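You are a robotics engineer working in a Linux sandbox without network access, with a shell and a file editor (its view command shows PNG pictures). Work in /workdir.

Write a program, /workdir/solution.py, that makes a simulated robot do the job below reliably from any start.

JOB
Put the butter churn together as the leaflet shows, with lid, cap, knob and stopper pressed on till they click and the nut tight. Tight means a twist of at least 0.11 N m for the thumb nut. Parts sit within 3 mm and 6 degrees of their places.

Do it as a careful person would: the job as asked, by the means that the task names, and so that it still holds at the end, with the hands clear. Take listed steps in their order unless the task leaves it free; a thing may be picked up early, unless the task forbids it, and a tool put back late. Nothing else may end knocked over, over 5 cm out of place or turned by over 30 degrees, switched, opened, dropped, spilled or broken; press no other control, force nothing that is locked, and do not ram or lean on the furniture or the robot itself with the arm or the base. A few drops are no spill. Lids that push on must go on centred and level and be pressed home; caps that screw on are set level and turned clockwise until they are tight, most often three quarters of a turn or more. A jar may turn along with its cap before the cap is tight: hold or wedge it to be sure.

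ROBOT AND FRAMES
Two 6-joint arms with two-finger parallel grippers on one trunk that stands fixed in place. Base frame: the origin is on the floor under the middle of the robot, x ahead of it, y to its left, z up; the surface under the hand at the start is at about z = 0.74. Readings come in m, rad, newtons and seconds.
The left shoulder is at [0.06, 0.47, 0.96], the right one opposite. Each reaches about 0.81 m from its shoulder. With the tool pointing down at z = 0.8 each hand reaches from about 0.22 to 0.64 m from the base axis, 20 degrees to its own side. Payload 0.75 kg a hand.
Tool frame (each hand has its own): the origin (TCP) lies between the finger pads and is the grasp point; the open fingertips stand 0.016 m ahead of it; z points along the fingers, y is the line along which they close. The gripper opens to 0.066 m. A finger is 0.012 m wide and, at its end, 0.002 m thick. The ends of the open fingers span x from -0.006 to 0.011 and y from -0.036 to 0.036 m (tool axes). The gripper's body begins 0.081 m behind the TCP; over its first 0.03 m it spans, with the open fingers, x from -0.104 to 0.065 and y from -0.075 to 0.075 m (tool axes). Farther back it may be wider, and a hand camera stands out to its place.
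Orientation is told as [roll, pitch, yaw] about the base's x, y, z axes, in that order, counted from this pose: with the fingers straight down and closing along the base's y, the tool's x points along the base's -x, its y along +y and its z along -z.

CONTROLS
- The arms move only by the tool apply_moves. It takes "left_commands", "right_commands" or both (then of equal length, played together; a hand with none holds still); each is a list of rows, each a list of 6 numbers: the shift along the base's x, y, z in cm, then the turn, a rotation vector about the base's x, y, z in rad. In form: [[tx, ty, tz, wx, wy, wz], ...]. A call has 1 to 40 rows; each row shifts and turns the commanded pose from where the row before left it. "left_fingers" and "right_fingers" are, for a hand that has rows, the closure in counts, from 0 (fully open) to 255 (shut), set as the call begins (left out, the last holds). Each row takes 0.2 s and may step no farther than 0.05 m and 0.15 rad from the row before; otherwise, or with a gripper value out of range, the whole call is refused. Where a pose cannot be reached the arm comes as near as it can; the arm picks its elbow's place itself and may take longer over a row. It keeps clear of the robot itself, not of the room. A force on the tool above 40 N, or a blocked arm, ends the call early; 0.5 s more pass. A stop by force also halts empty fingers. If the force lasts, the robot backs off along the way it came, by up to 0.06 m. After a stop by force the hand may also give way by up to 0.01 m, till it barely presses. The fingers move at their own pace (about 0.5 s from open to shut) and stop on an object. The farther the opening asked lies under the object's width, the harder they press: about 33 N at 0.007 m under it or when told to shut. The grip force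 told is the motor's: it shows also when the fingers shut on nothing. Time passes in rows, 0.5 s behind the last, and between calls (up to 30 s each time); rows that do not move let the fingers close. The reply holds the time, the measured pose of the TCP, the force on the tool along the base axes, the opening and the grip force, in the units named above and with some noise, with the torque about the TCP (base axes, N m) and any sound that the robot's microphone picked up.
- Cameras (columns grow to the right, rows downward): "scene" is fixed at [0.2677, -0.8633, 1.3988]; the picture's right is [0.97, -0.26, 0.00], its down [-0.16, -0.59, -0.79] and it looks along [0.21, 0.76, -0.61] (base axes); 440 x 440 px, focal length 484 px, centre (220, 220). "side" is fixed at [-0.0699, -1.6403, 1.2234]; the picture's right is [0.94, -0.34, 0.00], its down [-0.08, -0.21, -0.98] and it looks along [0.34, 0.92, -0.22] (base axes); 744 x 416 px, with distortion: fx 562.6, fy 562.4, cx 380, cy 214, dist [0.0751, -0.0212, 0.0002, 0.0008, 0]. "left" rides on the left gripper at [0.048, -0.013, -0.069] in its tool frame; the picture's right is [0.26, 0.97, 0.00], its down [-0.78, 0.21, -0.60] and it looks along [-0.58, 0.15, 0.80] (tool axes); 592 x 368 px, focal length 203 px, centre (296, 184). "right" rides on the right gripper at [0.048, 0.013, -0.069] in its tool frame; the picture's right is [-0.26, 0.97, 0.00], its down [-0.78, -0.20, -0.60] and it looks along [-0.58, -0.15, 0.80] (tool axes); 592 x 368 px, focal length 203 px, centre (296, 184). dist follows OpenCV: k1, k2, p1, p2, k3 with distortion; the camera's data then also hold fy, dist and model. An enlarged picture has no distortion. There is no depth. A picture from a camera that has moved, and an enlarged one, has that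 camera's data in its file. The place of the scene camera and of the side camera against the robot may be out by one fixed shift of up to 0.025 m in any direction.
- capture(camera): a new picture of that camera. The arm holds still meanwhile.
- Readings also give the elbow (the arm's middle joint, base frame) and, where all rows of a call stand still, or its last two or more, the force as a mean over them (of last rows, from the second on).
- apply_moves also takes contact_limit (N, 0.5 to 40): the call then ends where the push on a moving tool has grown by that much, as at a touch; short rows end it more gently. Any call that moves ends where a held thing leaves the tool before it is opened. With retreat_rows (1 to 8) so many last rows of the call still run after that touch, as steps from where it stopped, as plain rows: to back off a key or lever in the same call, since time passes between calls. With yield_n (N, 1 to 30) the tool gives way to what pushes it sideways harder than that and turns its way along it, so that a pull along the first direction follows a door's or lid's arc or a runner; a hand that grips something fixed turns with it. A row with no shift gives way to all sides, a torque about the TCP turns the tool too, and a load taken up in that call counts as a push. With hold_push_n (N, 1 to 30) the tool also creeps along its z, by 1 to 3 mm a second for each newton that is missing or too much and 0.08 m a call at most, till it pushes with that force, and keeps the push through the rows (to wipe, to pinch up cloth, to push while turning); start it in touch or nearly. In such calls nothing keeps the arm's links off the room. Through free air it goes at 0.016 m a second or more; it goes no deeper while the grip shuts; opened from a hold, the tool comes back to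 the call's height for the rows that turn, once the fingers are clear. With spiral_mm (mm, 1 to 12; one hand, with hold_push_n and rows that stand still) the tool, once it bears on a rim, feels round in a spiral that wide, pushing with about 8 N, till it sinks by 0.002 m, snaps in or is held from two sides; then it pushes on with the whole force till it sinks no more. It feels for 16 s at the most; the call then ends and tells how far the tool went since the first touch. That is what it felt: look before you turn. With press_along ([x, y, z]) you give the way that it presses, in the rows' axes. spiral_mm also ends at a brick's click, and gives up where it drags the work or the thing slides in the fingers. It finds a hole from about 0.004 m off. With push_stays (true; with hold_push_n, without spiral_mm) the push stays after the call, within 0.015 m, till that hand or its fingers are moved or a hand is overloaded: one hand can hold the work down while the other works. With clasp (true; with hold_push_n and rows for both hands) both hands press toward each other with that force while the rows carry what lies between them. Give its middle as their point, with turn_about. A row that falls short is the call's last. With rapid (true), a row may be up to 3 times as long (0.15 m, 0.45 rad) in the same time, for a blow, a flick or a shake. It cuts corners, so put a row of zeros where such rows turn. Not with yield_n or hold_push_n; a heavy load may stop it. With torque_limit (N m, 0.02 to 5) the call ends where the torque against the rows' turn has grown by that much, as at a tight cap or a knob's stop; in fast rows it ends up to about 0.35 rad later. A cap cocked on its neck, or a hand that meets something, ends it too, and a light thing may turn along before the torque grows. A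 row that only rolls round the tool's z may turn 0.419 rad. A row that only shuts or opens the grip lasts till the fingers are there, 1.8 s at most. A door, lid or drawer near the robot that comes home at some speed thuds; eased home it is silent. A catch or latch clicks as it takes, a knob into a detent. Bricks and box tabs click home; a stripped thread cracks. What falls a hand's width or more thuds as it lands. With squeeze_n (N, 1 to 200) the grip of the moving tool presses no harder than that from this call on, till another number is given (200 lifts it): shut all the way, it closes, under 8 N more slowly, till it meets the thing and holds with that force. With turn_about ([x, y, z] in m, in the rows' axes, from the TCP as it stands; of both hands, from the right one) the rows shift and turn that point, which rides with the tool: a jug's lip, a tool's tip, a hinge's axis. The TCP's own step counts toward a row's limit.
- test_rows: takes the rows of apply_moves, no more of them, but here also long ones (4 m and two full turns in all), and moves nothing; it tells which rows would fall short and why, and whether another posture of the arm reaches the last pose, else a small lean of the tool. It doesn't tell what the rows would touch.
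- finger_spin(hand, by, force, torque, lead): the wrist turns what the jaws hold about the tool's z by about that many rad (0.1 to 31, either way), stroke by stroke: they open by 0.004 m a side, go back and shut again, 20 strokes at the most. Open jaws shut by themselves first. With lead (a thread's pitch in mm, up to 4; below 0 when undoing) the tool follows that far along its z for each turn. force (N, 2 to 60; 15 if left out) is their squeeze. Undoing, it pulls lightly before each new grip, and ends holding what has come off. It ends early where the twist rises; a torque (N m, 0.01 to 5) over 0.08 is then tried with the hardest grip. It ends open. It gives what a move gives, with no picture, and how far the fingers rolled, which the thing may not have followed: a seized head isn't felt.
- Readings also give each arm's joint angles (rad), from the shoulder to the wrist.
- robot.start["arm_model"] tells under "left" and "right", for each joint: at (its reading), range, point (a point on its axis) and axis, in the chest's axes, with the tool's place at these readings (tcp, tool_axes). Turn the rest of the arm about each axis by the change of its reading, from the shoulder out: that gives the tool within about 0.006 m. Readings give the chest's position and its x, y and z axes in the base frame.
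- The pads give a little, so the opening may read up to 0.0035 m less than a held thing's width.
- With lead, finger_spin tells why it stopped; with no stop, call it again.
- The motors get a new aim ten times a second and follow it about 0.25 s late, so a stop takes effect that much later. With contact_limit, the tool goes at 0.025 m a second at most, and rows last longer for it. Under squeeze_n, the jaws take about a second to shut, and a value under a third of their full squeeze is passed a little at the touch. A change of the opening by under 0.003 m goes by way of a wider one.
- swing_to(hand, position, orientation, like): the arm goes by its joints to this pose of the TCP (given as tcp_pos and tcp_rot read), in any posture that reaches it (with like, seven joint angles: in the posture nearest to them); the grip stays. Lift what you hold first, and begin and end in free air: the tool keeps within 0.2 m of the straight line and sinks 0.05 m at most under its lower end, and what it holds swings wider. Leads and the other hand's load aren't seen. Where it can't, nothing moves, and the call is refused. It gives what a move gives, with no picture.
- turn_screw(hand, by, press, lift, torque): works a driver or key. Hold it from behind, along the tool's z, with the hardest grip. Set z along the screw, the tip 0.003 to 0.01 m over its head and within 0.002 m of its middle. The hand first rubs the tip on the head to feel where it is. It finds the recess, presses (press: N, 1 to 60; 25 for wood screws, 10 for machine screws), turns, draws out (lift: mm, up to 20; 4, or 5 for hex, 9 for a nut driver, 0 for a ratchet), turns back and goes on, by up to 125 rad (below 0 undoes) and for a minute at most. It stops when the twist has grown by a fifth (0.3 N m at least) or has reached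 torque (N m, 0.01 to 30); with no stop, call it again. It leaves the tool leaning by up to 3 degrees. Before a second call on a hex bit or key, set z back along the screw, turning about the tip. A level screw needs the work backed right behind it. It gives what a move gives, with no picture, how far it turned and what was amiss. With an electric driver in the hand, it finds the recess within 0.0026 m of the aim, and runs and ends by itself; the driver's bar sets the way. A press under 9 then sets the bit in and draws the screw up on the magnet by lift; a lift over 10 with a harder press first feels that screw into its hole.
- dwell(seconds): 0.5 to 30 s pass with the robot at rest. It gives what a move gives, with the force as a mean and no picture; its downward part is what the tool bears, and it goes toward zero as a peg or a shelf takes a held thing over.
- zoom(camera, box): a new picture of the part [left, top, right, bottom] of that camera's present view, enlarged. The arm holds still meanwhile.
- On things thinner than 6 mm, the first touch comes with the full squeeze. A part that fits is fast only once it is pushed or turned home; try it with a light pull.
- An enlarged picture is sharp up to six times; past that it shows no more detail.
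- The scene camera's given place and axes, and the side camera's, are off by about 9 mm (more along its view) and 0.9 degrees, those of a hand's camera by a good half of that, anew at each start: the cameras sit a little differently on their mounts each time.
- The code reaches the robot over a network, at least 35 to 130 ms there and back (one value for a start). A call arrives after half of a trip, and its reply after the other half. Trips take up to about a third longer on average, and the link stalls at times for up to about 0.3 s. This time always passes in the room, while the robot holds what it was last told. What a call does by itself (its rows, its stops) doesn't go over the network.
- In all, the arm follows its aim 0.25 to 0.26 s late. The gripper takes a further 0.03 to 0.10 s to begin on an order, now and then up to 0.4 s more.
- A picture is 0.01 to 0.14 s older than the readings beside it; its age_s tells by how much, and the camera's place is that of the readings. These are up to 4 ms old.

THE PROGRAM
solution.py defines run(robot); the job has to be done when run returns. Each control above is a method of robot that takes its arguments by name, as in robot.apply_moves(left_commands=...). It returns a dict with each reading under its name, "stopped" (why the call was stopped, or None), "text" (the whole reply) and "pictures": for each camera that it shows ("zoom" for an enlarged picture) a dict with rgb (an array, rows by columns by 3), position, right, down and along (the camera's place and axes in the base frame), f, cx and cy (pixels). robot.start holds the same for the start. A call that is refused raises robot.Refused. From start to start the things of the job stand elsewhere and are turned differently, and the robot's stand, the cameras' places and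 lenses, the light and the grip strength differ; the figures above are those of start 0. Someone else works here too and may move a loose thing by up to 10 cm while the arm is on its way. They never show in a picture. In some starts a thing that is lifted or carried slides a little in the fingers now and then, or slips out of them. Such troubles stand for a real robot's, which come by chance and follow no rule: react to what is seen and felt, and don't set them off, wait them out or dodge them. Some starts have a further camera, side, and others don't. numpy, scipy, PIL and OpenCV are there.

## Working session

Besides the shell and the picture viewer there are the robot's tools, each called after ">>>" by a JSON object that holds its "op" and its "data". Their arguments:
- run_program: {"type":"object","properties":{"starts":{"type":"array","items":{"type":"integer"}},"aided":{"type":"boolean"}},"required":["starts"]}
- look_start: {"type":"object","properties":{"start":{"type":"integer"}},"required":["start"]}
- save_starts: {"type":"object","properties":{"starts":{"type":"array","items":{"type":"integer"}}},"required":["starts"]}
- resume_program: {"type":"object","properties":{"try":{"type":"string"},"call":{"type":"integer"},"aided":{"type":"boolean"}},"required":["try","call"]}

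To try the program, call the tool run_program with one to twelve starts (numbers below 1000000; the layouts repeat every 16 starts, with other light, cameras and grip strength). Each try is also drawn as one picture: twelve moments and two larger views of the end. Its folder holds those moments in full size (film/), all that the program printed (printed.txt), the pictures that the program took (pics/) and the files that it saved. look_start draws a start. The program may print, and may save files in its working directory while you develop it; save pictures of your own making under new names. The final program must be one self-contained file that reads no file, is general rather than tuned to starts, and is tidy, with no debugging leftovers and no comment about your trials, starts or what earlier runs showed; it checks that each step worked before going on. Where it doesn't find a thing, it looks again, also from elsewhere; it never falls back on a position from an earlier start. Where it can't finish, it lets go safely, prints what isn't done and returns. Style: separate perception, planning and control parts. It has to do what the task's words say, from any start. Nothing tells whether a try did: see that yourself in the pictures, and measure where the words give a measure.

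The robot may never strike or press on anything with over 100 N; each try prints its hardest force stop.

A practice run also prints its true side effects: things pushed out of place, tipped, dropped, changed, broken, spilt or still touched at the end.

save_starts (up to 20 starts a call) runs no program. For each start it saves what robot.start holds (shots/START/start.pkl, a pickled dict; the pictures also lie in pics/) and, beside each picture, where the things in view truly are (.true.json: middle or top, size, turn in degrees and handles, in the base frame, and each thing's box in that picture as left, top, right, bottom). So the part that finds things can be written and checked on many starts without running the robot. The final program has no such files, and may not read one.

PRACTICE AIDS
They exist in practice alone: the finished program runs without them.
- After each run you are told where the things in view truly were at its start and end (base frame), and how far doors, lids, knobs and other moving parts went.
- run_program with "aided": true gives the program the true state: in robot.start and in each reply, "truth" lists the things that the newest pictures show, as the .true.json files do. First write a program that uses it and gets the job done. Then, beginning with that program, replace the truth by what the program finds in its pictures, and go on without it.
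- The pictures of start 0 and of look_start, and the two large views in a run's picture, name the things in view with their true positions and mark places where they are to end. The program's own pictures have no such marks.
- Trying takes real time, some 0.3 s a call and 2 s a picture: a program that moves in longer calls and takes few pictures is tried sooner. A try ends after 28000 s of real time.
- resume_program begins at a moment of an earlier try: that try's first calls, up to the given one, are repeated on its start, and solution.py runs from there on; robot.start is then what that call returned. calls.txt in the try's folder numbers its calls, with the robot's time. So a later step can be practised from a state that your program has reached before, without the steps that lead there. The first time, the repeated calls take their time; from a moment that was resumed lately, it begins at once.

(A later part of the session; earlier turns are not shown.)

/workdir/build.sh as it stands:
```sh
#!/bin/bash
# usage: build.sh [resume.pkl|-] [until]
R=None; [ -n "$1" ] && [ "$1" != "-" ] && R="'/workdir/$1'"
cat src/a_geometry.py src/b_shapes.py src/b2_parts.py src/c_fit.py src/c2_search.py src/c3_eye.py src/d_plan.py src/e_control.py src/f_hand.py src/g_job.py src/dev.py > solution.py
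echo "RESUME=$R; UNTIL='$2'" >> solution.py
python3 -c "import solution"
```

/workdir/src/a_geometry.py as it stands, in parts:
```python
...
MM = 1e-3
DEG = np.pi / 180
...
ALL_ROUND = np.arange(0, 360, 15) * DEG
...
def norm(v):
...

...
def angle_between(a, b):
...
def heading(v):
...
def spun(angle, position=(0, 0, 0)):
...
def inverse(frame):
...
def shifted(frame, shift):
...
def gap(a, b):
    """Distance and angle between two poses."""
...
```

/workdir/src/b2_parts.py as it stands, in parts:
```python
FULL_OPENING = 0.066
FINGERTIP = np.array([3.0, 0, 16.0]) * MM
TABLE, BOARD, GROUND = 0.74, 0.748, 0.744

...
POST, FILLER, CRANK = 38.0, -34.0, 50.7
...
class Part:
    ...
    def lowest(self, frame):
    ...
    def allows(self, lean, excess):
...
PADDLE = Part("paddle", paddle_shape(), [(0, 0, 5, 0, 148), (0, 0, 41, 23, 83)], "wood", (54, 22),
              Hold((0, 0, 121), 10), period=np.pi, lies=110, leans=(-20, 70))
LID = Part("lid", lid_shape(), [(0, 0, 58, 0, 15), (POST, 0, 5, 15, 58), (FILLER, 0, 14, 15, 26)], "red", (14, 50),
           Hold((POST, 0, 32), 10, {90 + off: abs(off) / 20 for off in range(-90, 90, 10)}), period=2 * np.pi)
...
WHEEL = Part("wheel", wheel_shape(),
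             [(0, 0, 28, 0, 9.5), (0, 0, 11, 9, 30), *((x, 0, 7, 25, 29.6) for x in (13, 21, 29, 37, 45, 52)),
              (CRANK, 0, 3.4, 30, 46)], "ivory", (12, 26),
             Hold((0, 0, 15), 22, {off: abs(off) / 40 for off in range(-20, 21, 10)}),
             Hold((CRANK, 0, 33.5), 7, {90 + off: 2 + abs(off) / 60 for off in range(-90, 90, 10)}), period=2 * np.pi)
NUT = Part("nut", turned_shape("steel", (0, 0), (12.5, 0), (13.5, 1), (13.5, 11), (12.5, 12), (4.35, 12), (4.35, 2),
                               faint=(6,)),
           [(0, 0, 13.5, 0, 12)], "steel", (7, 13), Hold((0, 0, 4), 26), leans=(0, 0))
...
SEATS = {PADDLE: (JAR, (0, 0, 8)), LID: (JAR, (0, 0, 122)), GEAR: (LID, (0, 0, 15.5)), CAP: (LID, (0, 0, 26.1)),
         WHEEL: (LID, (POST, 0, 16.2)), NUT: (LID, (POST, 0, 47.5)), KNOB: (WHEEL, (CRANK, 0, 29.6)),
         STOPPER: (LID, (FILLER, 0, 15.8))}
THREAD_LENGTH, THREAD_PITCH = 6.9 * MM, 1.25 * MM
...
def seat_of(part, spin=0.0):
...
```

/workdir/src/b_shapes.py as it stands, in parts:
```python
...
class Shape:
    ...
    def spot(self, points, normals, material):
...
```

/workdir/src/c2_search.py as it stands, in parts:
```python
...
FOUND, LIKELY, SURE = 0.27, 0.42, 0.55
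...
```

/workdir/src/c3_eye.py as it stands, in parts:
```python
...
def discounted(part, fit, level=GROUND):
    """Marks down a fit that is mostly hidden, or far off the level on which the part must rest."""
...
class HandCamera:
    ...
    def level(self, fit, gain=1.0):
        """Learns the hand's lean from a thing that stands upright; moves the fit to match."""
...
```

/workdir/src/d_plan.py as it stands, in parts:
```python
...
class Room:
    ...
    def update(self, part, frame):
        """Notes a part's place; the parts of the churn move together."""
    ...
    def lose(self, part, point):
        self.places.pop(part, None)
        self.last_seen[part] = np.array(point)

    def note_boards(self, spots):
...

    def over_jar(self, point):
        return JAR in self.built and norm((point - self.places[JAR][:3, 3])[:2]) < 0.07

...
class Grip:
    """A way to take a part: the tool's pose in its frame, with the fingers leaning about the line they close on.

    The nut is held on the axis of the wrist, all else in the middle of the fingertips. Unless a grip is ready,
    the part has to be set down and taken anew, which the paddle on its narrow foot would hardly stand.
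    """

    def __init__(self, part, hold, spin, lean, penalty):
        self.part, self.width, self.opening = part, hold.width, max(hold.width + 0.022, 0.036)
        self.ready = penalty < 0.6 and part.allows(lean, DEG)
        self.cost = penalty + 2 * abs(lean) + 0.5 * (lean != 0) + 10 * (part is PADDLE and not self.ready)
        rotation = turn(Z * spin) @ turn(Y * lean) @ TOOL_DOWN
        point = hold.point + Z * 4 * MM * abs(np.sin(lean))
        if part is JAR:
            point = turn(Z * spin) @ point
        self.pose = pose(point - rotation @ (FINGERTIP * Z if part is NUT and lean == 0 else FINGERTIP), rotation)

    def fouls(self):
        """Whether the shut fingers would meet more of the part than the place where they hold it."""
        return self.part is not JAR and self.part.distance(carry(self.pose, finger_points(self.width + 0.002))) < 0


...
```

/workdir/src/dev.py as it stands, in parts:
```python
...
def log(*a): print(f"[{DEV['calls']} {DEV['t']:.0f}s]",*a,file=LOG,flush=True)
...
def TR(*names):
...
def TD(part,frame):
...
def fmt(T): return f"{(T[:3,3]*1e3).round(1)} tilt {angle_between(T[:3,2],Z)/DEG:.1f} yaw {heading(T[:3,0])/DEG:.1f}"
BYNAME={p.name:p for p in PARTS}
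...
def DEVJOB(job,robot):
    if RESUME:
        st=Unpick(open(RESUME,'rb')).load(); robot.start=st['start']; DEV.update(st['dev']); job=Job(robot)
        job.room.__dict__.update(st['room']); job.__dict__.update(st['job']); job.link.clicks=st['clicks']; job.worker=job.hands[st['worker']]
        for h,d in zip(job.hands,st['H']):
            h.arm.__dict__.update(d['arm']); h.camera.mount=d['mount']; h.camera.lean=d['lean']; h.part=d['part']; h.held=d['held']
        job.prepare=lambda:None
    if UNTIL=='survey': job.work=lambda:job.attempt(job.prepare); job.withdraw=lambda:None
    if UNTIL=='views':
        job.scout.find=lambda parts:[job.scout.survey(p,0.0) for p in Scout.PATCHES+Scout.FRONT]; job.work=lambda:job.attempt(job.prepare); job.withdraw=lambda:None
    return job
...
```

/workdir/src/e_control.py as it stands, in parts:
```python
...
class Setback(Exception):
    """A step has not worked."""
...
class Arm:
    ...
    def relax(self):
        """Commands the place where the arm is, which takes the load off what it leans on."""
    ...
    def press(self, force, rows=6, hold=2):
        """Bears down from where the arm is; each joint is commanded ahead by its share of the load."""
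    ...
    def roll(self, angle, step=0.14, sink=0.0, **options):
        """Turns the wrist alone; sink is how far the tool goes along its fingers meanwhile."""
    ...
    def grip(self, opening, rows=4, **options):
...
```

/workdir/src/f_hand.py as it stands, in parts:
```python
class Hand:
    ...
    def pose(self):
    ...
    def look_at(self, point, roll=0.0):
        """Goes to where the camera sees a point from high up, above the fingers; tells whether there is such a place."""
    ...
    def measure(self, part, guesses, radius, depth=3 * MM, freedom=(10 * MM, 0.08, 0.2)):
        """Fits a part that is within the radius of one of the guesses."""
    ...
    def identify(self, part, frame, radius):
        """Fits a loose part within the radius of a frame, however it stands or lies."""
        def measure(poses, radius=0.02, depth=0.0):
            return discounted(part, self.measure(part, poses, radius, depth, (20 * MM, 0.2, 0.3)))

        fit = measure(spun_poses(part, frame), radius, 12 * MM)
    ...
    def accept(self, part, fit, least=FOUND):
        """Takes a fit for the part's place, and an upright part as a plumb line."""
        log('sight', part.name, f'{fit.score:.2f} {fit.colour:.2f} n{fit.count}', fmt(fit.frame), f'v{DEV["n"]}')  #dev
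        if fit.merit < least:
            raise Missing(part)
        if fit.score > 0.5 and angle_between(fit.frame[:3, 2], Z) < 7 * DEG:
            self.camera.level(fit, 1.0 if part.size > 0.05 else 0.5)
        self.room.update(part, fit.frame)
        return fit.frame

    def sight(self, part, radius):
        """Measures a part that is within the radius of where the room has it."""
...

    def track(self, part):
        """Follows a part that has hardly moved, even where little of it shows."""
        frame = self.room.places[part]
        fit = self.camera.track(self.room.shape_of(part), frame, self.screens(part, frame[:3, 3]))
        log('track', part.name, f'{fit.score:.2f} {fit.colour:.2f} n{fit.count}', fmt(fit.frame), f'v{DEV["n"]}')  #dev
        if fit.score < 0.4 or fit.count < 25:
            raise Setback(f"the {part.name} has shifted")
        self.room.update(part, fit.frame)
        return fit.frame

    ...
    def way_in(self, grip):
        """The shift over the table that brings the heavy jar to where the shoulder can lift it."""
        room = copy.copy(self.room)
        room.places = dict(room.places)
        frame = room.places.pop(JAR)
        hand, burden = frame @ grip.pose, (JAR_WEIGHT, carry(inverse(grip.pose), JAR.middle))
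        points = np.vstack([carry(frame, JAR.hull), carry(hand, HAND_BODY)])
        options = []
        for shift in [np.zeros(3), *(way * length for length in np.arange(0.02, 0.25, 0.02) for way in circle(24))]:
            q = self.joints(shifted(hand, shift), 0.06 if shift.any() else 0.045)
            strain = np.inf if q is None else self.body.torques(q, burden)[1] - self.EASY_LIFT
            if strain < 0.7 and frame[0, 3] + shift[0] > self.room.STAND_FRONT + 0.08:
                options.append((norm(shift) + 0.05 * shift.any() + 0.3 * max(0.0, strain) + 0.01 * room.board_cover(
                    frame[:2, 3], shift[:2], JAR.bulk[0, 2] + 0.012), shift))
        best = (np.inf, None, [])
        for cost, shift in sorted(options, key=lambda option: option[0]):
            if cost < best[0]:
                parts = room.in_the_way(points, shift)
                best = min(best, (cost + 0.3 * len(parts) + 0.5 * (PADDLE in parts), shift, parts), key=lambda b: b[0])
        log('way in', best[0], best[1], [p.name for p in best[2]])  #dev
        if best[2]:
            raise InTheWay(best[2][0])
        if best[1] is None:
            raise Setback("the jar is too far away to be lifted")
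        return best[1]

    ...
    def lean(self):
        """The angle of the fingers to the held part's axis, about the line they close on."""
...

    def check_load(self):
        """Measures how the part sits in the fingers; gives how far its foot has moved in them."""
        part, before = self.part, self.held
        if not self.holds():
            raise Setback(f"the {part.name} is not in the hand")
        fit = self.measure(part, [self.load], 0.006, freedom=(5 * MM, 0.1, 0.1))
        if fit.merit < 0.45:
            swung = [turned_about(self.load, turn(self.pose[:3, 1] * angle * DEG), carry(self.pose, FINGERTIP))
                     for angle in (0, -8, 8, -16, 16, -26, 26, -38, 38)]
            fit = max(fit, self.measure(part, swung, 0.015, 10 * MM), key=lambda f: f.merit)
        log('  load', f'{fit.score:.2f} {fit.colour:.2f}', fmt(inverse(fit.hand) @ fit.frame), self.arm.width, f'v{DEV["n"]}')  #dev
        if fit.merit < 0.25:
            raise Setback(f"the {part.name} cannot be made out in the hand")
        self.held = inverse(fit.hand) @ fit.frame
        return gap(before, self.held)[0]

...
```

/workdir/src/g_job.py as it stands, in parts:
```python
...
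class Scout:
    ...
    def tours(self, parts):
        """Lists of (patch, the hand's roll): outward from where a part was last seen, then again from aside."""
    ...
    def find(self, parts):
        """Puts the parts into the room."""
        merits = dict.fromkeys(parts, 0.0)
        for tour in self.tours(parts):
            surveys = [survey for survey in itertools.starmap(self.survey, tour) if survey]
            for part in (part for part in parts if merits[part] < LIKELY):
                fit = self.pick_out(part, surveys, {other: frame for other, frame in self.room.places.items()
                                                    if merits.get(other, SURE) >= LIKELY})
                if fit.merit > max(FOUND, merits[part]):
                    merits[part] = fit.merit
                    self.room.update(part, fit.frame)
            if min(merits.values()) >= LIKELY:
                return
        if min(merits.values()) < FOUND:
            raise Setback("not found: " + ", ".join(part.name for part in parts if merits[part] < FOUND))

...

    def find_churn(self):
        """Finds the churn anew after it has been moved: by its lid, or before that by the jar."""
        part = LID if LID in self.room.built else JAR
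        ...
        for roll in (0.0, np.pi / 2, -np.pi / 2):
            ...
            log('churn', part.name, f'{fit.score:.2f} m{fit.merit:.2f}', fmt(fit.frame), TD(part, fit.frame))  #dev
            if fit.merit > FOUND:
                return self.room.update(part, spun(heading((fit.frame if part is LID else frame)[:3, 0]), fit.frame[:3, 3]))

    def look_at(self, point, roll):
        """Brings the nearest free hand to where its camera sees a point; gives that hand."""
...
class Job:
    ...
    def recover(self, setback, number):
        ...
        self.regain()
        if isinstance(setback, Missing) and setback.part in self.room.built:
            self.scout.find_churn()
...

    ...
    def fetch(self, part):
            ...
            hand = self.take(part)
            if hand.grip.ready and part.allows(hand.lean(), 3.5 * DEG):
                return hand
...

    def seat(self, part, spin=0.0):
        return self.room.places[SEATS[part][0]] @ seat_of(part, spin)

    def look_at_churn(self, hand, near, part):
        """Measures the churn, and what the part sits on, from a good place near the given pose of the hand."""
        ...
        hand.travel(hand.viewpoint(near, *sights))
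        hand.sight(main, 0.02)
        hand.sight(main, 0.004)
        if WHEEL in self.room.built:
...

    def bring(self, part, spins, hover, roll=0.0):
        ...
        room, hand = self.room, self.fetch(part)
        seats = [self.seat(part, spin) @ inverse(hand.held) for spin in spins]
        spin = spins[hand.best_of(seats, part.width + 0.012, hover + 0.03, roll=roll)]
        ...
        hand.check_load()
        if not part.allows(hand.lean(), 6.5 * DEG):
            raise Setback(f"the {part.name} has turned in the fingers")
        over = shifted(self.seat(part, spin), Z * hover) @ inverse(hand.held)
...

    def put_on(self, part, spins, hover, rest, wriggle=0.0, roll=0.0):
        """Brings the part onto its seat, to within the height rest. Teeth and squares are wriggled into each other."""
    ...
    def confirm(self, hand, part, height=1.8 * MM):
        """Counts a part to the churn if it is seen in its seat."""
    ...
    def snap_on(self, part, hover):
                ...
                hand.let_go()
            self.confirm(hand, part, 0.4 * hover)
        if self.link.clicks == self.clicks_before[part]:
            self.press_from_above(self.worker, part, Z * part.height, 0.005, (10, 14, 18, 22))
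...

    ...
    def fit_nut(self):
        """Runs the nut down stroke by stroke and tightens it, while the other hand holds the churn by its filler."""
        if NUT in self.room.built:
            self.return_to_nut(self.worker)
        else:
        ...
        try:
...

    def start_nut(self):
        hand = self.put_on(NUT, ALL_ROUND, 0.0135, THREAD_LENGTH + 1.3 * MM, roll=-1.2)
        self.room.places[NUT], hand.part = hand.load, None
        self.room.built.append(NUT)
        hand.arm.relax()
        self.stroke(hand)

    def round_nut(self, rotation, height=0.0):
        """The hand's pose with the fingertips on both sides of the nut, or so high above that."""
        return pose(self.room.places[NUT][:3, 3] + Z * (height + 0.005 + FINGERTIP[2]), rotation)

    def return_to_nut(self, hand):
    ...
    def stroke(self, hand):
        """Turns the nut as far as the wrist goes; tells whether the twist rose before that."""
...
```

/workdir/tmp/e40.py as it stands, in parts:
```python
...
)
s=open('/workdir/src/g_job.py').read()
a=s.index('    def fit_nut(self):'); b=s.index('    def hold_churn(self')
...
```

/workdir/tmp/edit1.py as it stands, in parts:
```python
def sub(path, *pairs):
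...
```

```bash
cd /workdir/tmp && cat > e52.py <<'EOF'
from edit1 import sub
sub('b2_parts.py',("FINGERTIP = np.array([3.0, 0, 16.0]) * MM\n","FINGERTIP, NUT_GRIP = np.array([[3.0, 0, 16.0], [0.9, 0, 16.0]]) * MM\n"),
("[(0, 0, 58, 0, 15), (POST, 0, 5, 15, 58), (FILLER, 0, 14, 15, 26)]","[(0, 0, 58, 0, 12), (POST, 0, 5, 12, 58), (FILLER, 0, 14, 12, 26)]"))
sub('d_plan.py',("""    The nut is held on the axis of the wrist, all else in the middle of the fingertips. Unless a grip is ready,
    the part has to be set down and taken anew, which the paddle on its narrow foot would hardly stand.
""","""    The nut is held near the axis of the wrist, all else in the middle of the fingertips, and the paddle's shaft
    the deeper the more it crosses them. Unless a grip is ready, the part has to be set down and taken anew,
    which the paddle on its narrow foot would hardly stand.
"""),
("""        self.pose = pose(point - rotation @ (FINGERTIP * Z if part is NUT and lean == 0 else FINGERTIP), rotation)
""","""        tips = NUT_GRIP if part is NUT and lean == 0 else FINGERTIP - Z * 6 * MM * abs(np.sin(lean)) * (part is PADDLE)
        self.pose = pose(point - rotation @ tips, rotation)
"""),
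("""        self.places.pop(part, None)
""","""        self.places.pop(part, None)
        self.built = [other for other in self.built if other is not part]
"""))
sub('f_hand.py',
("""            if strain < 0.7 and frame[0, 3] + shift[0] > self.room.STAND_FRONT + 0.08:""",
"""            if strain < 0.7 and room.STAND_FRONT + 0.08 - frame[0, 3] < shift[0] < 0.02:"""),
("""            return discounted(part, self.measure(part, poses, radius, depth, (20 * MM, 0.2, 0.3)))
""","""            return discounted(part, self.measure(part, poses, radius, depth, (20 * MM, 0.2, 0.3)), part.lowest(frame))
"""),
("""        if fit.score > 0.5 and angle_between(fit.frame[:3, 2], Z) < 7 * DEG:
            self.camera.level(fit, 1.0 if part.size > 0.05 else 0.5)
""","""        tilt = angle_between(fit.frame[:3, 2], Z)
        if tilt < 7 * DEG and fit.score > 0.5 or 3 * DEG < tilt < 15 * DEG and part in self.room.built:
            self.camera.level(fit, 1.0 if part.size > 0.05 else 0.5)
            log('  lean', self.name, self.camera.lean / DEG, self.arm.q)  #dev
"""),
("""    def track(self, part):""","""    def seek(self, part):
        \"\"\"Measures a part from a new posture of the arm, in which the hand may point several degrees amiss.\"\"\"
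        try:
            self.sight(part, 0.02)
        except Missing:
            self.sight(part, 0.06)

    def track(self, part):"""),
("""    def check_load(self):""","""    def holds_straight(self, excess):
        \"\"\"Whether the part can be fitted as it sits in the fingers; the nut has to turn on the spot.\"\"\"
        return self.part.allows(self.lean(), excess) and (self.part is not NUT or norm(self.held[:2, 3]) < 2.4 * MM)

    def check_load(self):"""))
sub('g_job.py',
("""        merits = dict.fromkeys(parts, 0.0)
        for tour in self.tours(parts):
""","""        merits = {part: self.look_on_churn(part) for part in parts}
        for tour in self.tours(parts):
            if min(merits.values()) >= LIKELY:
                return
"""),
("""            if min(merits.values()) >= LIKELY:
                return
        if min(merits.values()) < FOUND:""","""        if min(merits.values()) < FOUND:"""),
("""    def find_churn(self):""","""    def look_on_churn(self, part):
        \"\"\"Looks on its seat and on the lid for a part that was lost over the churn; gives the merit of the find.\"\"\"
        room = self.room
        if LID not in room.built or not room.over_jar(room.last_seen.get(part, np.zeros(3))):
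            return 0.0
        hand = self.look_at(room.places[LID][:3, 3], 0.0)
        hand.seek(LID)
        fit = max(hand.identify(part, room.seat(part), 0.006),
                  hand.identify(part, shifted(room.places[LID], Z * 14.5 * MM), 0.05), key=lambda fit: fit.merit)
        log('on churn', part.name, f'{fit.score:.2f} m{fit.merit:.2f}', fmt(fit.frame), TD(part, fit.frame))  #dev
        if 0.8 * fit.merit > FOUND:
            room.update(part, fit.frame)
        return 0.8 * fit.merit

    def find_churn(self):"""),
("""            if fit.merit > FOUND:
                return self.room.update(part, spun(heading((fit.frame if part is LID else frame)[:3, 0]), fit.frame[:3, 3]))
""","""            if fit.merit > FOUND:
                self.room.update(part, spun(heading((fit.frame if part is LID else frame)[:3, 0]), fit.frame[:3, 3]))
                return self.look_at(self.room.places[part][:3, 3], roll).seek(part)
"""),
("""        if isinstance(setback, Missing) and setback.part in self.room.built:""",
"""        if isinstance(setback, Missing) and setback.part in self.room.built and setback.part is not NUT:"""),
("hand.grip.ready and part.allows(hand.lean(), 3.5 * DEG)","hand.grip.ready and hand.holds_straight(3.5 * DEG)"),
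("""        hand.sight(main, 0.02)
""","""        hand.seek(main)
"""),
("""        if not part.allows(hand.lean(), 6.5 * DEG):
            raise Setback(f"the {part.name} has turned in the fingers")""","""        if not hand.holds_straight(6.5 * DEG):
            raise Setback(f"the {part.name} has slid in the fingers")"""),
("""            self.confirm(hand, part, 0.4 * hover)
""","""            if self.link.clicks > self.clicks_before[part]:
                self.room.built.append(part)
            else:
                self.confirm(hand, part, 0.4 * hover)
"""),
("""        if NUT in self.room.built:
            self.return_to_nut(self.worker)""","""        if self.nut_is_on():
            self.return_to_nut(self.worker)"""),
("""    def start_nut(self):
        hand = self.put_on(NUT, ALL_ROUND, 0.0135, THREAD_LENGTH + 1.3 * MM, roll=-1.2)
        self.room.places[NUT], hand.part = hand.load, None
        self.room.built.append(NUT)
        hand.arm.relax()
        self.stroke(hand)
""","""    def nut_is_on(self):
        room = self.room
        if self.worker.part is not NUT and NUT not in room.places:
            self.scout.find([NUT])
            if gap(room.places[NUT], room.seat(NUT))[0] < 0.01:
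                room.built.append(NUT)
        return NUT in room.built

    def start_nut(self):
        \"\"\"Sets the nut on the post and gives it a first stroke before letting go.\"\"\"
        room, hand = self.room, self.put_on(NUT, ALL_ROUND, 0.0135, THREAD_LENGTH + 1.3 * MM, roll=-1.2)
        hand.arm.relax()
        hand.arm.press(2.0, 3, 1)
        hand.arm.roll(self.WRIST_ROLL - hand.arm.q[5], 0.08, 0.0007, torque_limit=0.08)
        hand.check_load()
        hand.track(WHEEL)
        offset = (inverse(room.seat(NUT)) @ hand.load)[:3, 3]
        log('  REL started', offset * 1e3); TR('nut')  #dev
        if norm(offset[:2]) > 2.5 * MM or offset[2] > THREAD_LENGTH + 2 * MM:
            raise Setback("the nut has not caught its thread")
        hand.arm.relax()
        room.places[NUT], hand.part = shifted(room.seat(NUT), Z * min(offset[2], THREAD_LENGTH)), None
        room.built.append(NUT)
"""),
("""        return pose(self.room.places[NUT][:3, 3] + Z * (height + 0.005 + FINGERTIP[2]), rotation)""",
"""        return pose(self.room.places[NUT][:3, 3] + Z * (height + 0.005) - rotation @ NUT_GRIP, rotation)"""),
("""    def seat(self, part, spin=0.0):
        return self.room.places[SEATS[part][0]] @ seat_of(part, spin)

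""",""))
s=open('/workdir/src/g_job.py').read().replace('self.seat(','self.room.seat(')
open('/workdir/src/g_job.py','w').write(s)
sub('d_plan.py',("""    def over_jar(self,""","""    def seat(self, part, spin=0.0):
        return self.places[SEATS[part][0]] @ seat_of(part, spin)

    def over_jar(self,"""))
EOF
python3 e52.py && cd .. && ./build.sh && grep -n "room.seat" src/g_job.py | head -30
```

```text
70:        fit = max(hand.identify(part, room.seat(part), 0.006),
229:        seats = [self.room.seat(part, spin) @ inverse(hand.held) for spin in spins]
231:        above = self.room.seat(part, spin)
237:        over = shifted(self.room.seat(part, spin), Z * hover) @ inverse(hand.held)
249:            return shifted(self.room.seat(part, spin), Z * hover)
255:                hand.lower(shifted(self.room.seat(part, spin + twist), Z * THREAD_LENGTH * (part is NUT)))
258:                offset = (inverse(self.room.seat(part, spin)) @ hand.load)[:3, 3]
259:                log('  REL', part.name, fmt(inverse(self.room.seat(part, spin)) @ hand.load)); TR(part.name)  #dev
264:            hand.move(hand.hand_for(shifted(self.room.seat(part, spin), Z * (hover + 0.004))), pace=0.004)
269:        seat, believed = self.room.seat(part), self.room.places[part]
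423:        room.update(JAR, shifted(room.places[JAR], room.places[LID][:3, 3] - self.room.seat(LID)[:3, 3]))
481:            if gap(room.places[NUT], room.seat(NUT))[0] < 0.01:
493:        offset = (inverse(room.seat(NUT)) @ hand.load)[:3, 3]
498:        room.places[NUT], hand.part = shifted(room.seat(NUT), Z * min(offset[2], THREAD_LENGTH)), None
562:        height = max(0.0, (self.room.places[NUT] - self.room.seat(NUT))[2, 3]
564:        self.room.places[NUT] = shifted(self.room.seat(NUT), Z * height)
```

```bash
cd /workdir/tmp && cat > e53.py <<'EOF'
from edit1 import sub
sub('g_job.py',("""        hand.arm.relax()
        hand.arm.press(2.0, 3, 1)
        hand.arm.roll(self.WRIST_ROLL - hand.arm.q[5], 0.08, 0.0007, torque_limit=0.08)
        hand.check_load()
        hand.track(WHEEL)
        offset = (inverse(room.seat(NUT)) @ hand.load)[:3, 3]
        log('  REL started', offset * 1e3); TR('nut')  #dev
""","""        if not hand.holds_straight(6.5 * DEG):
            raise Setback("the nut has slid in the fingers")
        hand.arm.relax()
        hand.arm.press(2.0, 3, 1)
        hand.arm.roll(self.WRIST_ROLL - hand.arm.q[5], 0.08, 0.0007, torque_limit=0.08)
        offset = Z * THREAD_LENGTH
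        with contextlib.suppress(Setback):
            hand.check_load()
            hand.track(LID)
            offset = (inverse(room.seat(NUT)) @ hand.load)[:3, 3]
        log('  REL started', offset * 1e3); TR('nut')  #dev
"""))
sub('dev.py',("""    if UNTIL=='views':""","""    if UNTIL in BYNAME:
        global checkpoint; ck=checkpoint
        def checkpoint(name,job):
            ck(name,job)
            if name==UNTIL: raise Setback('until '+name)
    if UNTIL=='views':"""))
EOF
python3 e53.py && cd .. && ./build.sh - paddle
```

```text
(no output)
```

>>> {"op": "run_program", "data": {"starts": [1,4,6,7,10,12,13,14,15,0,2,9], "aided": true}}

```text
start 1: the program ran to its end; ended at 210 s after 129 calls; force stops 0; side effects: none; picture: runs/044_start1/film.png
truly, at the start (base frame, m): churn jar middle [0.62, -0.094, 0.805], turned -51.0 degrees; churn paddle middle [0.465, -0.033, 0.814], turned 102.0 degrees; small gear middle [0.471, -0.328, 0.753], turned 141.0 degrees; crank wheel middle [0.661, -0.487, 0.771], turned -104.0 degrees; churn lid middle [0.44, 0.326, 0.777], turned 58.0 degrees; shaft cap middle [0.607, -0.574, 0.754], turned 29.0 degrees; thumb nut middle [0.42, -0.29, 0.751], turned -47.0 degrees; crank knob middle [0.658, -0.207, 0.756], turned 104.0 degrees; filler stopper middle [0.642, -0.347, 0.759], turned 122.0 degrees; parts board middle [0.536, 0.21, 0.753], turned -92.0 degrees
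truly, at the end (base frame, m): churn jar middle [0.277, 0.0, 0.805], turned -31.0 degrees; churn paddle middle [0.277, 0.0, 0.822], turned 124.0 degrees; small gear middle [0.471, -0.328, 0.753], turned 141.0 degrees; crank wheel middle [0.661, -0.487, 0.771], turned -104.0 degrees; churn lid middle [0.44, 0.326, 0.777], turned 58.0 degrees; shaft cap middle [0.607, -0.574, 0.754], turned 29.0 degrees; thumb nut middle [0.42, -0.29, 0.751], turned -47.0 degrees; crank knob middle [0.658, -0.207, 0.756], turned 104.0 degrees; filler stopper middle [0.642, -0.347, 0.759], turned 122.0 degrees; parts board middle [0.555, -0.455, 0.744], turned -93.0 degrees
stopped: until paddle
not done: lid, gear, cap, wheel, nut, knob, stopper

start 4: the program ran to its end; ended at 199 s after 123 calls; force stops 0; side effects: none; picture: runs/044_start4/film.png
truly, at the start (base frame, m): churn jar middle [0.438, -0.094, 0.805], turned 179.0 degrees; churn paddle middle [0.615, 0.005, 0.814], turned 43.0 degrees; small gear middle [0.587, -0.335, 0.753], turned -98.0 degrees; crank wheel middle [0.742, -0.347, 0.763], turned -171.0 degrees; churn lid middle [0.48, 0.356, 0.777], turned -36.0 degrees; shaft cap middle [0.566, -0.117, 0.746], turned -109.0 degrees; thumb nut middle [0.409, -0.221, 0.754], turned 61.0 degrees; crank knob middle [0.622, -0.123, 0.756], turned -123.0 degrees; filler stopper middle [0.452, -0.373, 0.759], turned -175.0 degrees; parts board middle [0.539, -0.356, 0.744], turned -98.0 degrees; parts board middle [0.556, 0.277, 0.753], turned -94.0 degrees
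truly, at the end (base frame, m): churn jar middle [0.278, -0.005, 0.805], turned -163.0 degrees; churn paddle middle [0.277, -0.005, 0.822], turned 166.0 degrees; small gear middle [0.587, -0.335, 0.753], turned -98.0 degrees; crank wheel middle [0.742, -0.347, 0.763], turned -171.0 degrees; churn lid middle [0.48, 0.356, 0.777], turned -36.0 degrees; shaft cap middle [0.566, -0.117, 0.746], turned -109.0 degrees; thumb nut middle [0.409, -0.221, 0.754], turned 61.0 degrees; crank knob middle [0.622, -0.123, 0.756], turned -123.0 degrees; filler stopper middle [0.452, -0.373, 0.759], turned -175.0 degrees; parts board middle [0.539, -0.356, 0.744], turned -98.0 degrees; parts board middle [0.556, 0.277, 0.753], turned -94.0 degrees
stopped: until paddle
not done: lid, gear, cap, wheel, nut, knob, stopper

start 6: the program ran to its end; ended at 173 s after 104 calls; force stops 9, the hardest at 40 N; side effects: churn base is still touched; picture: runs/044_start6/film.png
truly, at the start (base frame, m): churn jar middle [0.572, -0.01, 0.805], turned -92.0 degrees; churn paddle middle [0.587, 0.163, 0.822], turned -116.0 degrees; small gear middle [0.462, 0.017, 0.745], turned 86.0 degrees; crank wheel middle [0.537, -0.386, 0.771], turned -161.0 degrees; churn lid middle [0.512, 0.284, 0.777], turned 75.0 degrees; shaft cap middle [0.368, -0.457, 0.746], turned -175.0 degrees; thumb nut middle [0.541, -0.165, 0.754], turned 0.0 degrees; crank knob middle [0.504, -0.128, 0.756], turned 160.0 degrees; filler stopper middle [0.622, -0.417, 0.759], turned -58.0 degrees; parts board middle [0.572, -0.287, 0.744], turned -90.0 degrees; parts board middle [0.56, 0.298, 0.753], turned -90.0 degrees
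truly, at the end (base frame, m): churn jar middle [0.538, -0.024, 0.952], turned -79.0 degrees; churn paddle middle [0.587, 0.163, 0.822], turned -116.0 degrees; small gear middle [0.462, 0.017, 0.745], turned 86.0 degrees; crank wheel middle [0.537, -0.386, 0.771], turned -161.0 degrees; churn lid middle [0.512, 0.284, 0.777], turned 75.0 degrees; shaft cap middle [0.368, -0.457, 0.746], turned -175.0 degrees; thumb nut middle [0.541, -0.165, 0.754], turned 0.0 degrees; crank knob middle [0.504, -0.128, 0.756], turned 160.0 degrees; filler stopper middle [0.622, -0.417, 0.759], turned -58.0 degrees; leaflet middle [0.822, 0.018, 0.873], turned -90.0 degrees; parts board middle [0.572, -0.287, 0.744], turned -90.0 degrees; parts board middle [0.56, 0.298, 0.753], turned -90.0 degrees
while drawing back: stopped in row 10 (right hand): the arm was blocked; the commanded pose is now the measured one
stopped: stopped in row 5 (right hand): the force on the tool passed its limit at 40 N (the readings are from after the stop); the commanded pose is now the measured one
not done: jar, paddle, lid, gear, cap, wheel, nut, knob, stopper

start 7: the program ran to its end; ended at 246 s after 158 calls; force stops 0; side effects: none; picture: runs/044_start7/film.png
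truly, at the start (base frame, m): churn jar middle [0.607, 0.099, 0.805], turned 126.0 degrees; churn paddle middle [0.53, 0.265, 0.822], turned -121.0 degrees; small gear middle [0.545, -0.136, 0.753], turned 2.0 degrees; crank wheel middle [0.646, -0.333, 0.771], turned 23.0 degrees; churn lid middle [0.653, 0.424, 0.777], turned -90.0 degrees; shaft cap middle [0.385, -0.019, 0.746], turned 31.0 degrees; thumb nut middle [0.532, -0.304, 0.754], turned 154.0 degrees; crank knob middle [0.435, -0.094, 0.764], turned -74.0 degrees; filler stopper middle [0.572, -0.385, 0.752], turned -3.0 degrees; parts board middle [0.536, -0.225, 0.744], turned -78.0 degrees
truly, at the end (base frame, m): churn jar middle [0.282, 0.005, 0.805], turned 76.0 degrees; churn paddle middle [0.282, 0.006, 0.822], turned -159.0 degrees; small gear middle [0.545, -0.136, 0.753], turned 2.0 degrees; crank wheel middle [0.646, -0.333, 0.771], turned 23.0 degrees; churn lid middle [0.653, 0.424, 0.777], turned -90.0 degrees; shaft cap middle [0.297, -0.246, 0.746], turned 17.0 degrees; thumb nut middle [0.532, -0.304, 0.754], turned 154.0 degrees; crank knob middle [0.435, -0.094, 0.764], turned -74.0 degrees; filler stopper middle [0.572, -0.385, 0.752], turned -3.0 degrees; checked cloth middle [0.387, -0.745, 0.754]; parts board middle [0.572, 0.373, 0.753], turned -90.0 degrees
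stopped: until paddle
not done: lid, gear, cap, wheel, nut, knob, stopper

start 10: the program ran to its end; ended at 206 s after 120 calls; force stops 0; side effects: none; picture: runs/044_start10/film.png
truly, at the start (base frame, m): churn jar middle [0.5, 0.012, 0.805], turned -163.0 degrees; churn paddle middle [0.663, -0.073, 0.814], turned 122.0 degrees; small gear middle [0.611, -0.354, 0.753], turned -53.0 degrees; crank wheel middle [0.451, -0.476, 0.771], turned 164.0 degrees; churn lid middle [0.496, 0.22, 0.777], turned 105.0 degrees; shaft cap middle [0.732, -0.41, 0.754], turned -107.0 degrees; thumb nut middle [0.578, -0.217, 0.754], turned 12.0 degrees; crank knob middle [0.518, -0.222, 0.764], turned 87.0 degrees; filler stopper middle [0.552, -0.408, 0.759], turned 166.0 degrees; parts board middle [0.609, -0.363, 0.744], turned -94.0 degrees
truly, at the end (base frame, m): churn jar middle [0.272, -0.005, 0.805], turned 176.0 degrees; churn paddle middle [0.271, -0.005, 0.822], turned -115.0 degrees; small gear middle [0.611, -0.354, 0.753], turned -53.0 degrees; crank wheel middle [0.451, -0.476, 0.771], turned 164.0 degrees; churn lid middle [0.496, 0.22, 0.777], turned 105.0 degrees; shaft cap middle [0.732, -0.41, 0.754], turned -107.0 degrees; thumb nut middle [0.578, -0.217, 0.754], turned 12.0 degrees; crank knob middle [0.518, -0.222, 0.764], turned 87.0 degrees; filler stopper middle [0.552, -0.408, 0.759], turned 166.0 degrees; parts board middle [0.609, -0.363, 0.744], turned -94.0 degrees
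stopped: until paddle
not done: lid, gear, cap, wheel, nut, knob, stopper

start 12: the program ran to its end; ended at 208 s after 124 calls; force stops 0; side effects: none; picture: runs/044_start12/film.png
truly, at the start (base frame, m): churn jar middle [0.504, 0.036, 0.805], turned -143.0 degrees; churn paddle middle [0.586, 0.393, 0.822], turned 170.0 degrees; small gear middle [0.463, -0.389, 0.753], turned -38.0 degrees; crank wheel middle [0.567, -0.54, 0.765], turned -55.0 degrees; churn lid middle [0.442, 0.372, 0.777], turned 112.0 degrees; shaft cap middle [0.635, -0.129, 0.746], turned 125.0 degrees; thumb nut middle [0.682, -0.42, 0.754], turned -143.0 degrees; crank knob middle [0.447, -0.099, 0.756], turned 84.0 degrees; filler stopper middle [0.601, -0.329, 0.759], turned -166.0 degrees; parts board middle [0.543, 0.299, 0.753], turned -96.0 degrees; parts board middle [0.553, -0.361, 0.744], turned -86.0 degrees
truly, at the end (base frame, m): churn jar middle [0.276, 0.008, 0.805], turned -160.0 degrees; churn paddle middle [0.276, 0.008, 0.822], turned 105.0 degrees; small gear middle [0.463, -0.389, 0.753], turned -38.0 degrees; crank wheel middle [0.567, -0.54, 0.765], turned -55.0 degrees; churn lid middle [0.442, 0.372, 0.777], turned 112.0 degrees; shaft cap middle [0.635, -0.129, 0.746], turned 125.0 degrees; thumb nut middle [0.682, -0.42, 0.754], turned -143.0 degrees; crank knob middle [0.447, -0.099, 0.756], turned 84.0 degrees; filler stopper middle [0.601, -0.329, 0.759], turned -166.0 degrees; parts board middle [0.553, -0.361, 0.744], turned -86.0 degrees; parts board middle [0.543, 0.299, 0.753], turned -96.0 degrees
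stopped: until paddle
not done: lid, gear, cap, wheel, nut, knob, stopper

start 13: the program ran to its end; ended at 197 s after 125 calls; force stops 0; side effects: none; picture: runs/044_start13/film.png
truly, at the start (base frame, m): churn jar middle [0.517, 0.015, 0.805], turned -95.0 degrees; churn paddle middle [0.618, 0.369, 0.822], turned 123.0 degrees; small gear middle [0.439, -0.256, 0.753], turned 36.0 degrees; crank wheel middle [0.452, -0.473, 0.771], turned -33.0 degrees; churn lid middle [0.475, 0.239, 0.777], turned 83.0 degrees; shaft cap middle [0.529, -0.081, 0.746], turned -43.0 degrees; thumb nut middle [0.58, -0.419, 0.754], turned -176.0 degrees; crank knob middle [0.423, -0.119, 0.756], turned 2.0 degrees; filler stopper middle [0.687, -0.209, 0.759], turned 23.0 degrees; parts board middle [0.555, 0.296, 0.753], turned -86.0 degrees
truly, at the end (base frame, m): churn jar middle [0.27, -0.006, 0.805], turned -125.0 degrees; churn paddle middle [0.27, -0.007, 0.822], turned 74.0 degrees; small gear middle [0.439, -0.256, 0.753], turned 36.0 degrees; crank wheel middle [0.452, -0.473, 0.771], turned -33.0 degrees; churn lid middle [0.475, 0.239, 0.777], turned 83.0 degrees; shaft cap middle [0.529, -0.081, 0.746], turned -43.0 degrees; thumb nut middle [0.58, -0.419, 0.754], turned -176.0 degrees; crank knob middle [0.423, -0.119, 0.756], turned 2.0 degrees; filler stopper middle [0.687, -0.209, 0.759], turned 23.0 degrees; parts board middle [0.572, -0.337, 0.744], turned -90.0 degrees; parts board middle [0.555, 0.296, 0.753], turned -86.0 degrees
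stopped: until paddle
not done: lid, gear, cap, wheel, nut, knob, stopper

start 14: the program ran to its end; ended at 207 s after 120 calls; force stops 0; side effects: none; picture: runs/044_start14/film.png
truly, at the start (base frame, m): churn jar middle [0.587, 0.033, 0.805], turned -116.0 degrees; churn paddle middle [0.436, 0.137, 0.814], turned 115.0 degrees; small gear middle [0.466, -0.046, 0.745], turned -100.0 degrees; crank wheel middle [0.508, -0.397, 0.769], turned 3.0 degrees; churn lid middle [0.414, 0.425, 0.777], turned -89.0 degrees; shaft cap middle [0.639, -0.147, 0.754], turned 75.0 degrees; thumb nut middle [0.513, -0.152, 0.754], turned 10.0 degrees; crank knob middle [0.595, -0.105, 0.764], turned 34.0 degrees; filler stopper middle [0.621, -0.314, 0.759], turned -110.0 degrees; parts board middle [0.572, -0.237, 0.744], turned -90.0 degrees; parts board middle [0.545, 0.395, 0.753], turned -87.0 degrees
truly, at the end (base frame, m): churn jar middle [0.271, -0.005, 0.805], turned -150.0 degrees; churn paddle middle [0.271, -0.005, 0.822], turned 90.0 degrees; small gear middle [0.466, -0.046, 0.745], turned -100.0 degrees; crank wheel middle [0.508, -0.397, 0.769], turned 3.0 degrees; churn lid middle [0.414, 0.425, 0.777], turned -89.0 degrees; shaft cap middle [0.639, -0.147, 0.754], turned 75.0 degrees; thumb nut middle [0.513, -0.152, 0.754], turned 10.0 degrees; crank knob middle [0.595, -0.105, 0.764], turned 34.0 degrees; filler stopper middle [0.621, -0.314, 0.759], turned -110.0 degrees; parts board middle [0.545, 0.395, 0.753], turned -87.0 degrees; checked cloth middle [0.387, -0.745, 0.754]
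stopped: until paddle
not done: lid, gear, cap, wheel, nut, knob, stopper

start 15: the program ran to its end; ended at 227 s after 138 calls; force stops 0; side effects: none; picture: runs/044_start15/film.png
truly, at the start (base frame, m): churn jar middle [0.622, 0.053, 0.805], turned -4.0 degrees; churn paddle middle [0.486, 0.102, 0.814], turned -89.0 degrees; small gear middle [0.415, -0.082, 0.751], turned -159.0 degrees; crank wheel middle [0.589, -0.339, 0.771], turned 152.0 degrees; churn lid middle [0.541, 0.465, 0.777], turned -119.0 degrees; shaft cap middle [0.471, -0.218, 0.754], turned -38.0 degrees; thumb nut middle [0.498, -0.375, 0.754], turned 17.0 degrees; crank knob middle [0.599, -0.165, 0.764], turned 171.0 degrees; filler stopper middle [0.416, -0.38, 0.759], turned 54.0 degrees; parts board middle [0.554, -0.24, 0.744], turned -94.0 degrees
truly, at the end (base frame, m): churn jar middle [0.274, -0.005, 0.805], turned -134.0 degrees; churn paddle middle [0.274, -0.005, 0.822], turned -122.0 degrees; small gear middle [0.415, -0.082, 0.751], turned -159.0 degrees; crank wheel middle [0.589, -0.339, 0.771], turned 152.0 degrees; churn lid middle [0.541, 0.465, 0.777], turned -119.0 degrees; shaft cap middle [0.471, -0.218, 0.754], turned -38.0 degrees; thumb nut middle [0.498, -0.375, 0.754], turned 17.0 degrees; crank knob middle [0.599, -0.165, 0.764], turned 171.0 degrees; filler stopper middle [0.416, -0.38, 0.759], turned 54.0 degrees; parts board middle [0.531, 0.419, 0.753], turned -71.0 degrees; checked cloth middle [0.387, -0.745, 0.754]
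stopped: until paddle
not done: lid, gear, cap, wheel, nut, knob, stopper

start 0: the program ran to its end; ended at 182 s after 118 calls; force stops 0; side effects: none; picture: runs/044_start0/film.png
truly, at the start (base frame, m): churn jar middle [0.438, -0.024, 0.805], turned 177.0 degrees; churn paddle middle [0.423, 0.212, 0.822], turned 142.0 degrees; small gear middle [0.576, -0.279, 0.753], turned -115.0 degrees; crank wheel middle [0.628, -0.395, 0.771], turned 19.0 degrees; churn lid middle [0.442, 0.406, 0.777], turned -101.0 degrees; shaft cap middle [0.461, -0.371, 0.754], turned 146.0 degrees; thumb nut middle [0.622, -0.189, 0.754], turned 154.0 degrees; crank knob middle [0.658, -0.096, 0.756], turned -125.0 degrees; filler stopper middle [0.559, -0.525, 0.751], turned -61.0 degrees; parts board middle [0.535, 0.319, 0.753], turned -84.0 degrees; parts board middle [0.572, -0.337, 0.744], turned -90.0 degrees
truly, at the end (base frame, m): churn jar middle [0.274, -0.001, 0.805], turned -167.0 degrees; churn paddle middle [0.274, -0.001, 0.822], turned 107.0 degrees; small gear middle [0.576, -0.279, 0.753], turned -115.0 degrees; crank wheel middle [0.628, -0.395, 0.771], turned 19.0 degrees; churn lid middle [0.442, 0.406, 0.777], turned -101.0 degrees; shaft cap middle [0.461, -0.371, 0.754], turned 146.0 degrees; thumb nut middle [0.622, -0.189, 0.754], turned 154.0 degrees; crank knob middle [0.658, -0.096, 0.756], turned -125.0 degrees; filler stopper middle [0.559, -0.525, 0.751], turned -61.0 degrees; parts board middle [0.535, 0.319, 0.753], turned -84.0 degrees; parts board middle [0.572, -0.337, 0.744], turned -90.0 degrees
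stopped: until paddle
not done: lid, gear, cap, wheel, nut, knob, stopper

start 2: the program ran to its end; ended at 195 s after 119 calls; force stops 0; side effects: none; picture: runs/044_start2/film.png
truly, at the start (base frame, m): churn jar middle [0.478, -0.152, 0.805], turned 96.0 degrees; churn paddle middle [0.625, -0.029, 0.814], turned 91.0 degrees; small gear middle [0.569, -0.163, 0.745], turned 171.0 degrees; crank wheel middle [0.631, -0.504, 0.771], turned -131.0 degrees; churn lid middle [0.492, 0.31, 0.777], turned 45.0 degrees; shaft cap middle [0.527, -0.529, 0.754], turned 119.0 degrees; thumb nut middle [0.484, -0.46, 0.754], turned -9.0 degrees; crank knob middle [0.788, -0.417, 0.756], turned -24.0 degrees; filler stopper middle [0.42, -0.397, 0.759], turned -57.0 degrees; parts board middle [0.557, -0.481, 0.744], turned -84.0 degrees; parts board middle [0.534, 0.222, 0.753], turned -106.0 degrees
truly, at the end (base frame, m): churn jar middle [0.268, 0.004, 0.805], turned 132.0 degrees; churn paddle middle [0.268, 0.003, 0.822], turned -168.0 degrees; small gear middle [0.569, -0.163, 0.745], turned 171.0 degrees; crank wheel middle [0.631, -0.504, 0.771], turned -131.0 degrees; churn lid middle [0.492, 0.31, 0.777], turned 45.0 degrees; shaft cap middle [0.527, -0.529, 0.754], turned 119.0 degrees; thumb nut middle [0.484, -0.46, 0.754], turned -9.0 degrees; crank knob middle [0.788, -0.417, 0.756], turned -24.0 degrees; filler stopper middle [0.42, -0.397, 0.759], turned -57.0 degrees; parts board middle [0.557, -0.481, 0.744], turned -84.0 degrees; red tape gun middle [0.441, 0.777, 0.769], turned 10.0 degrees
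stopped: until paddle
not done: lid, gear, cap, wheel, nut, knob, stopper

start 9: the program ran to its end; ended at 266 s after 166 calls; force stops 0; side effects: none; picture: runs/044_start9/film.png
truly, at the start (base frame, m): churn jar middle [0.491, 0.114, 0.805], turned -38.0 degrees; churn paddle middle [0.59, 0.279, 0.822], turned -155.0 degrees; small gear middle [0.679, 0.17, 0.745], turned 120.0 degrees; crank wheel middle [0.612, -0.336, 0.771], turned -129.0 degrees; churn lid middle [0.604, 0.442, 0.777], turned -37.0 degrees; shaft cap middle [0.399, -0.016, 0.746], turned -150.0 degrees; thumb nut middle [0.609, -0.211, 0.754], turned -110.0 degrees; crank knob middle [0.527, -0.217, 0.764], turned -120.0 degrees; filler stopper middle [0.41, -0.309, 0.759], turned -4.0 degrees; parts board middle [0.551, -0.234, 0.744], turned -92.0 degrees
truly, at the end (base frame, m): churn jar middle [0.275, 0.001, 0.805], turned -50.0 degrees; churn paddle middle [0.274, 0.002, 0.822], turned 163.0 degrees; small gear middle [0.679, 0.17, 0.745], turned 120.0 degrees; crank wheel middle [0.612, -0.336, 0.771], turned -129.0 degrees; churn lid middle [0.604, 0.442, 0.777], turned -37.0 degrees; shaft cap middle [0.298, -0.251, 0.746], turned -164.0 degrees; thumb nut middle [0.609, -0.211, 0.754], turned -110.0 degrees; crank knob middle [0.527, -0.217, 0.764], turned -120.0 degrees; filler stopper middle [0.41, -0.309, 0.759], turned -4.0 degrees; parts board middle [0.539, 0.406, 0.753], turned -99.0 degrees; checked cloth middle [0.387, -0.745, 0.754]
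stopped: until paddle
not done: lid, gear, cap, wheel, nut, knob, stopper
```

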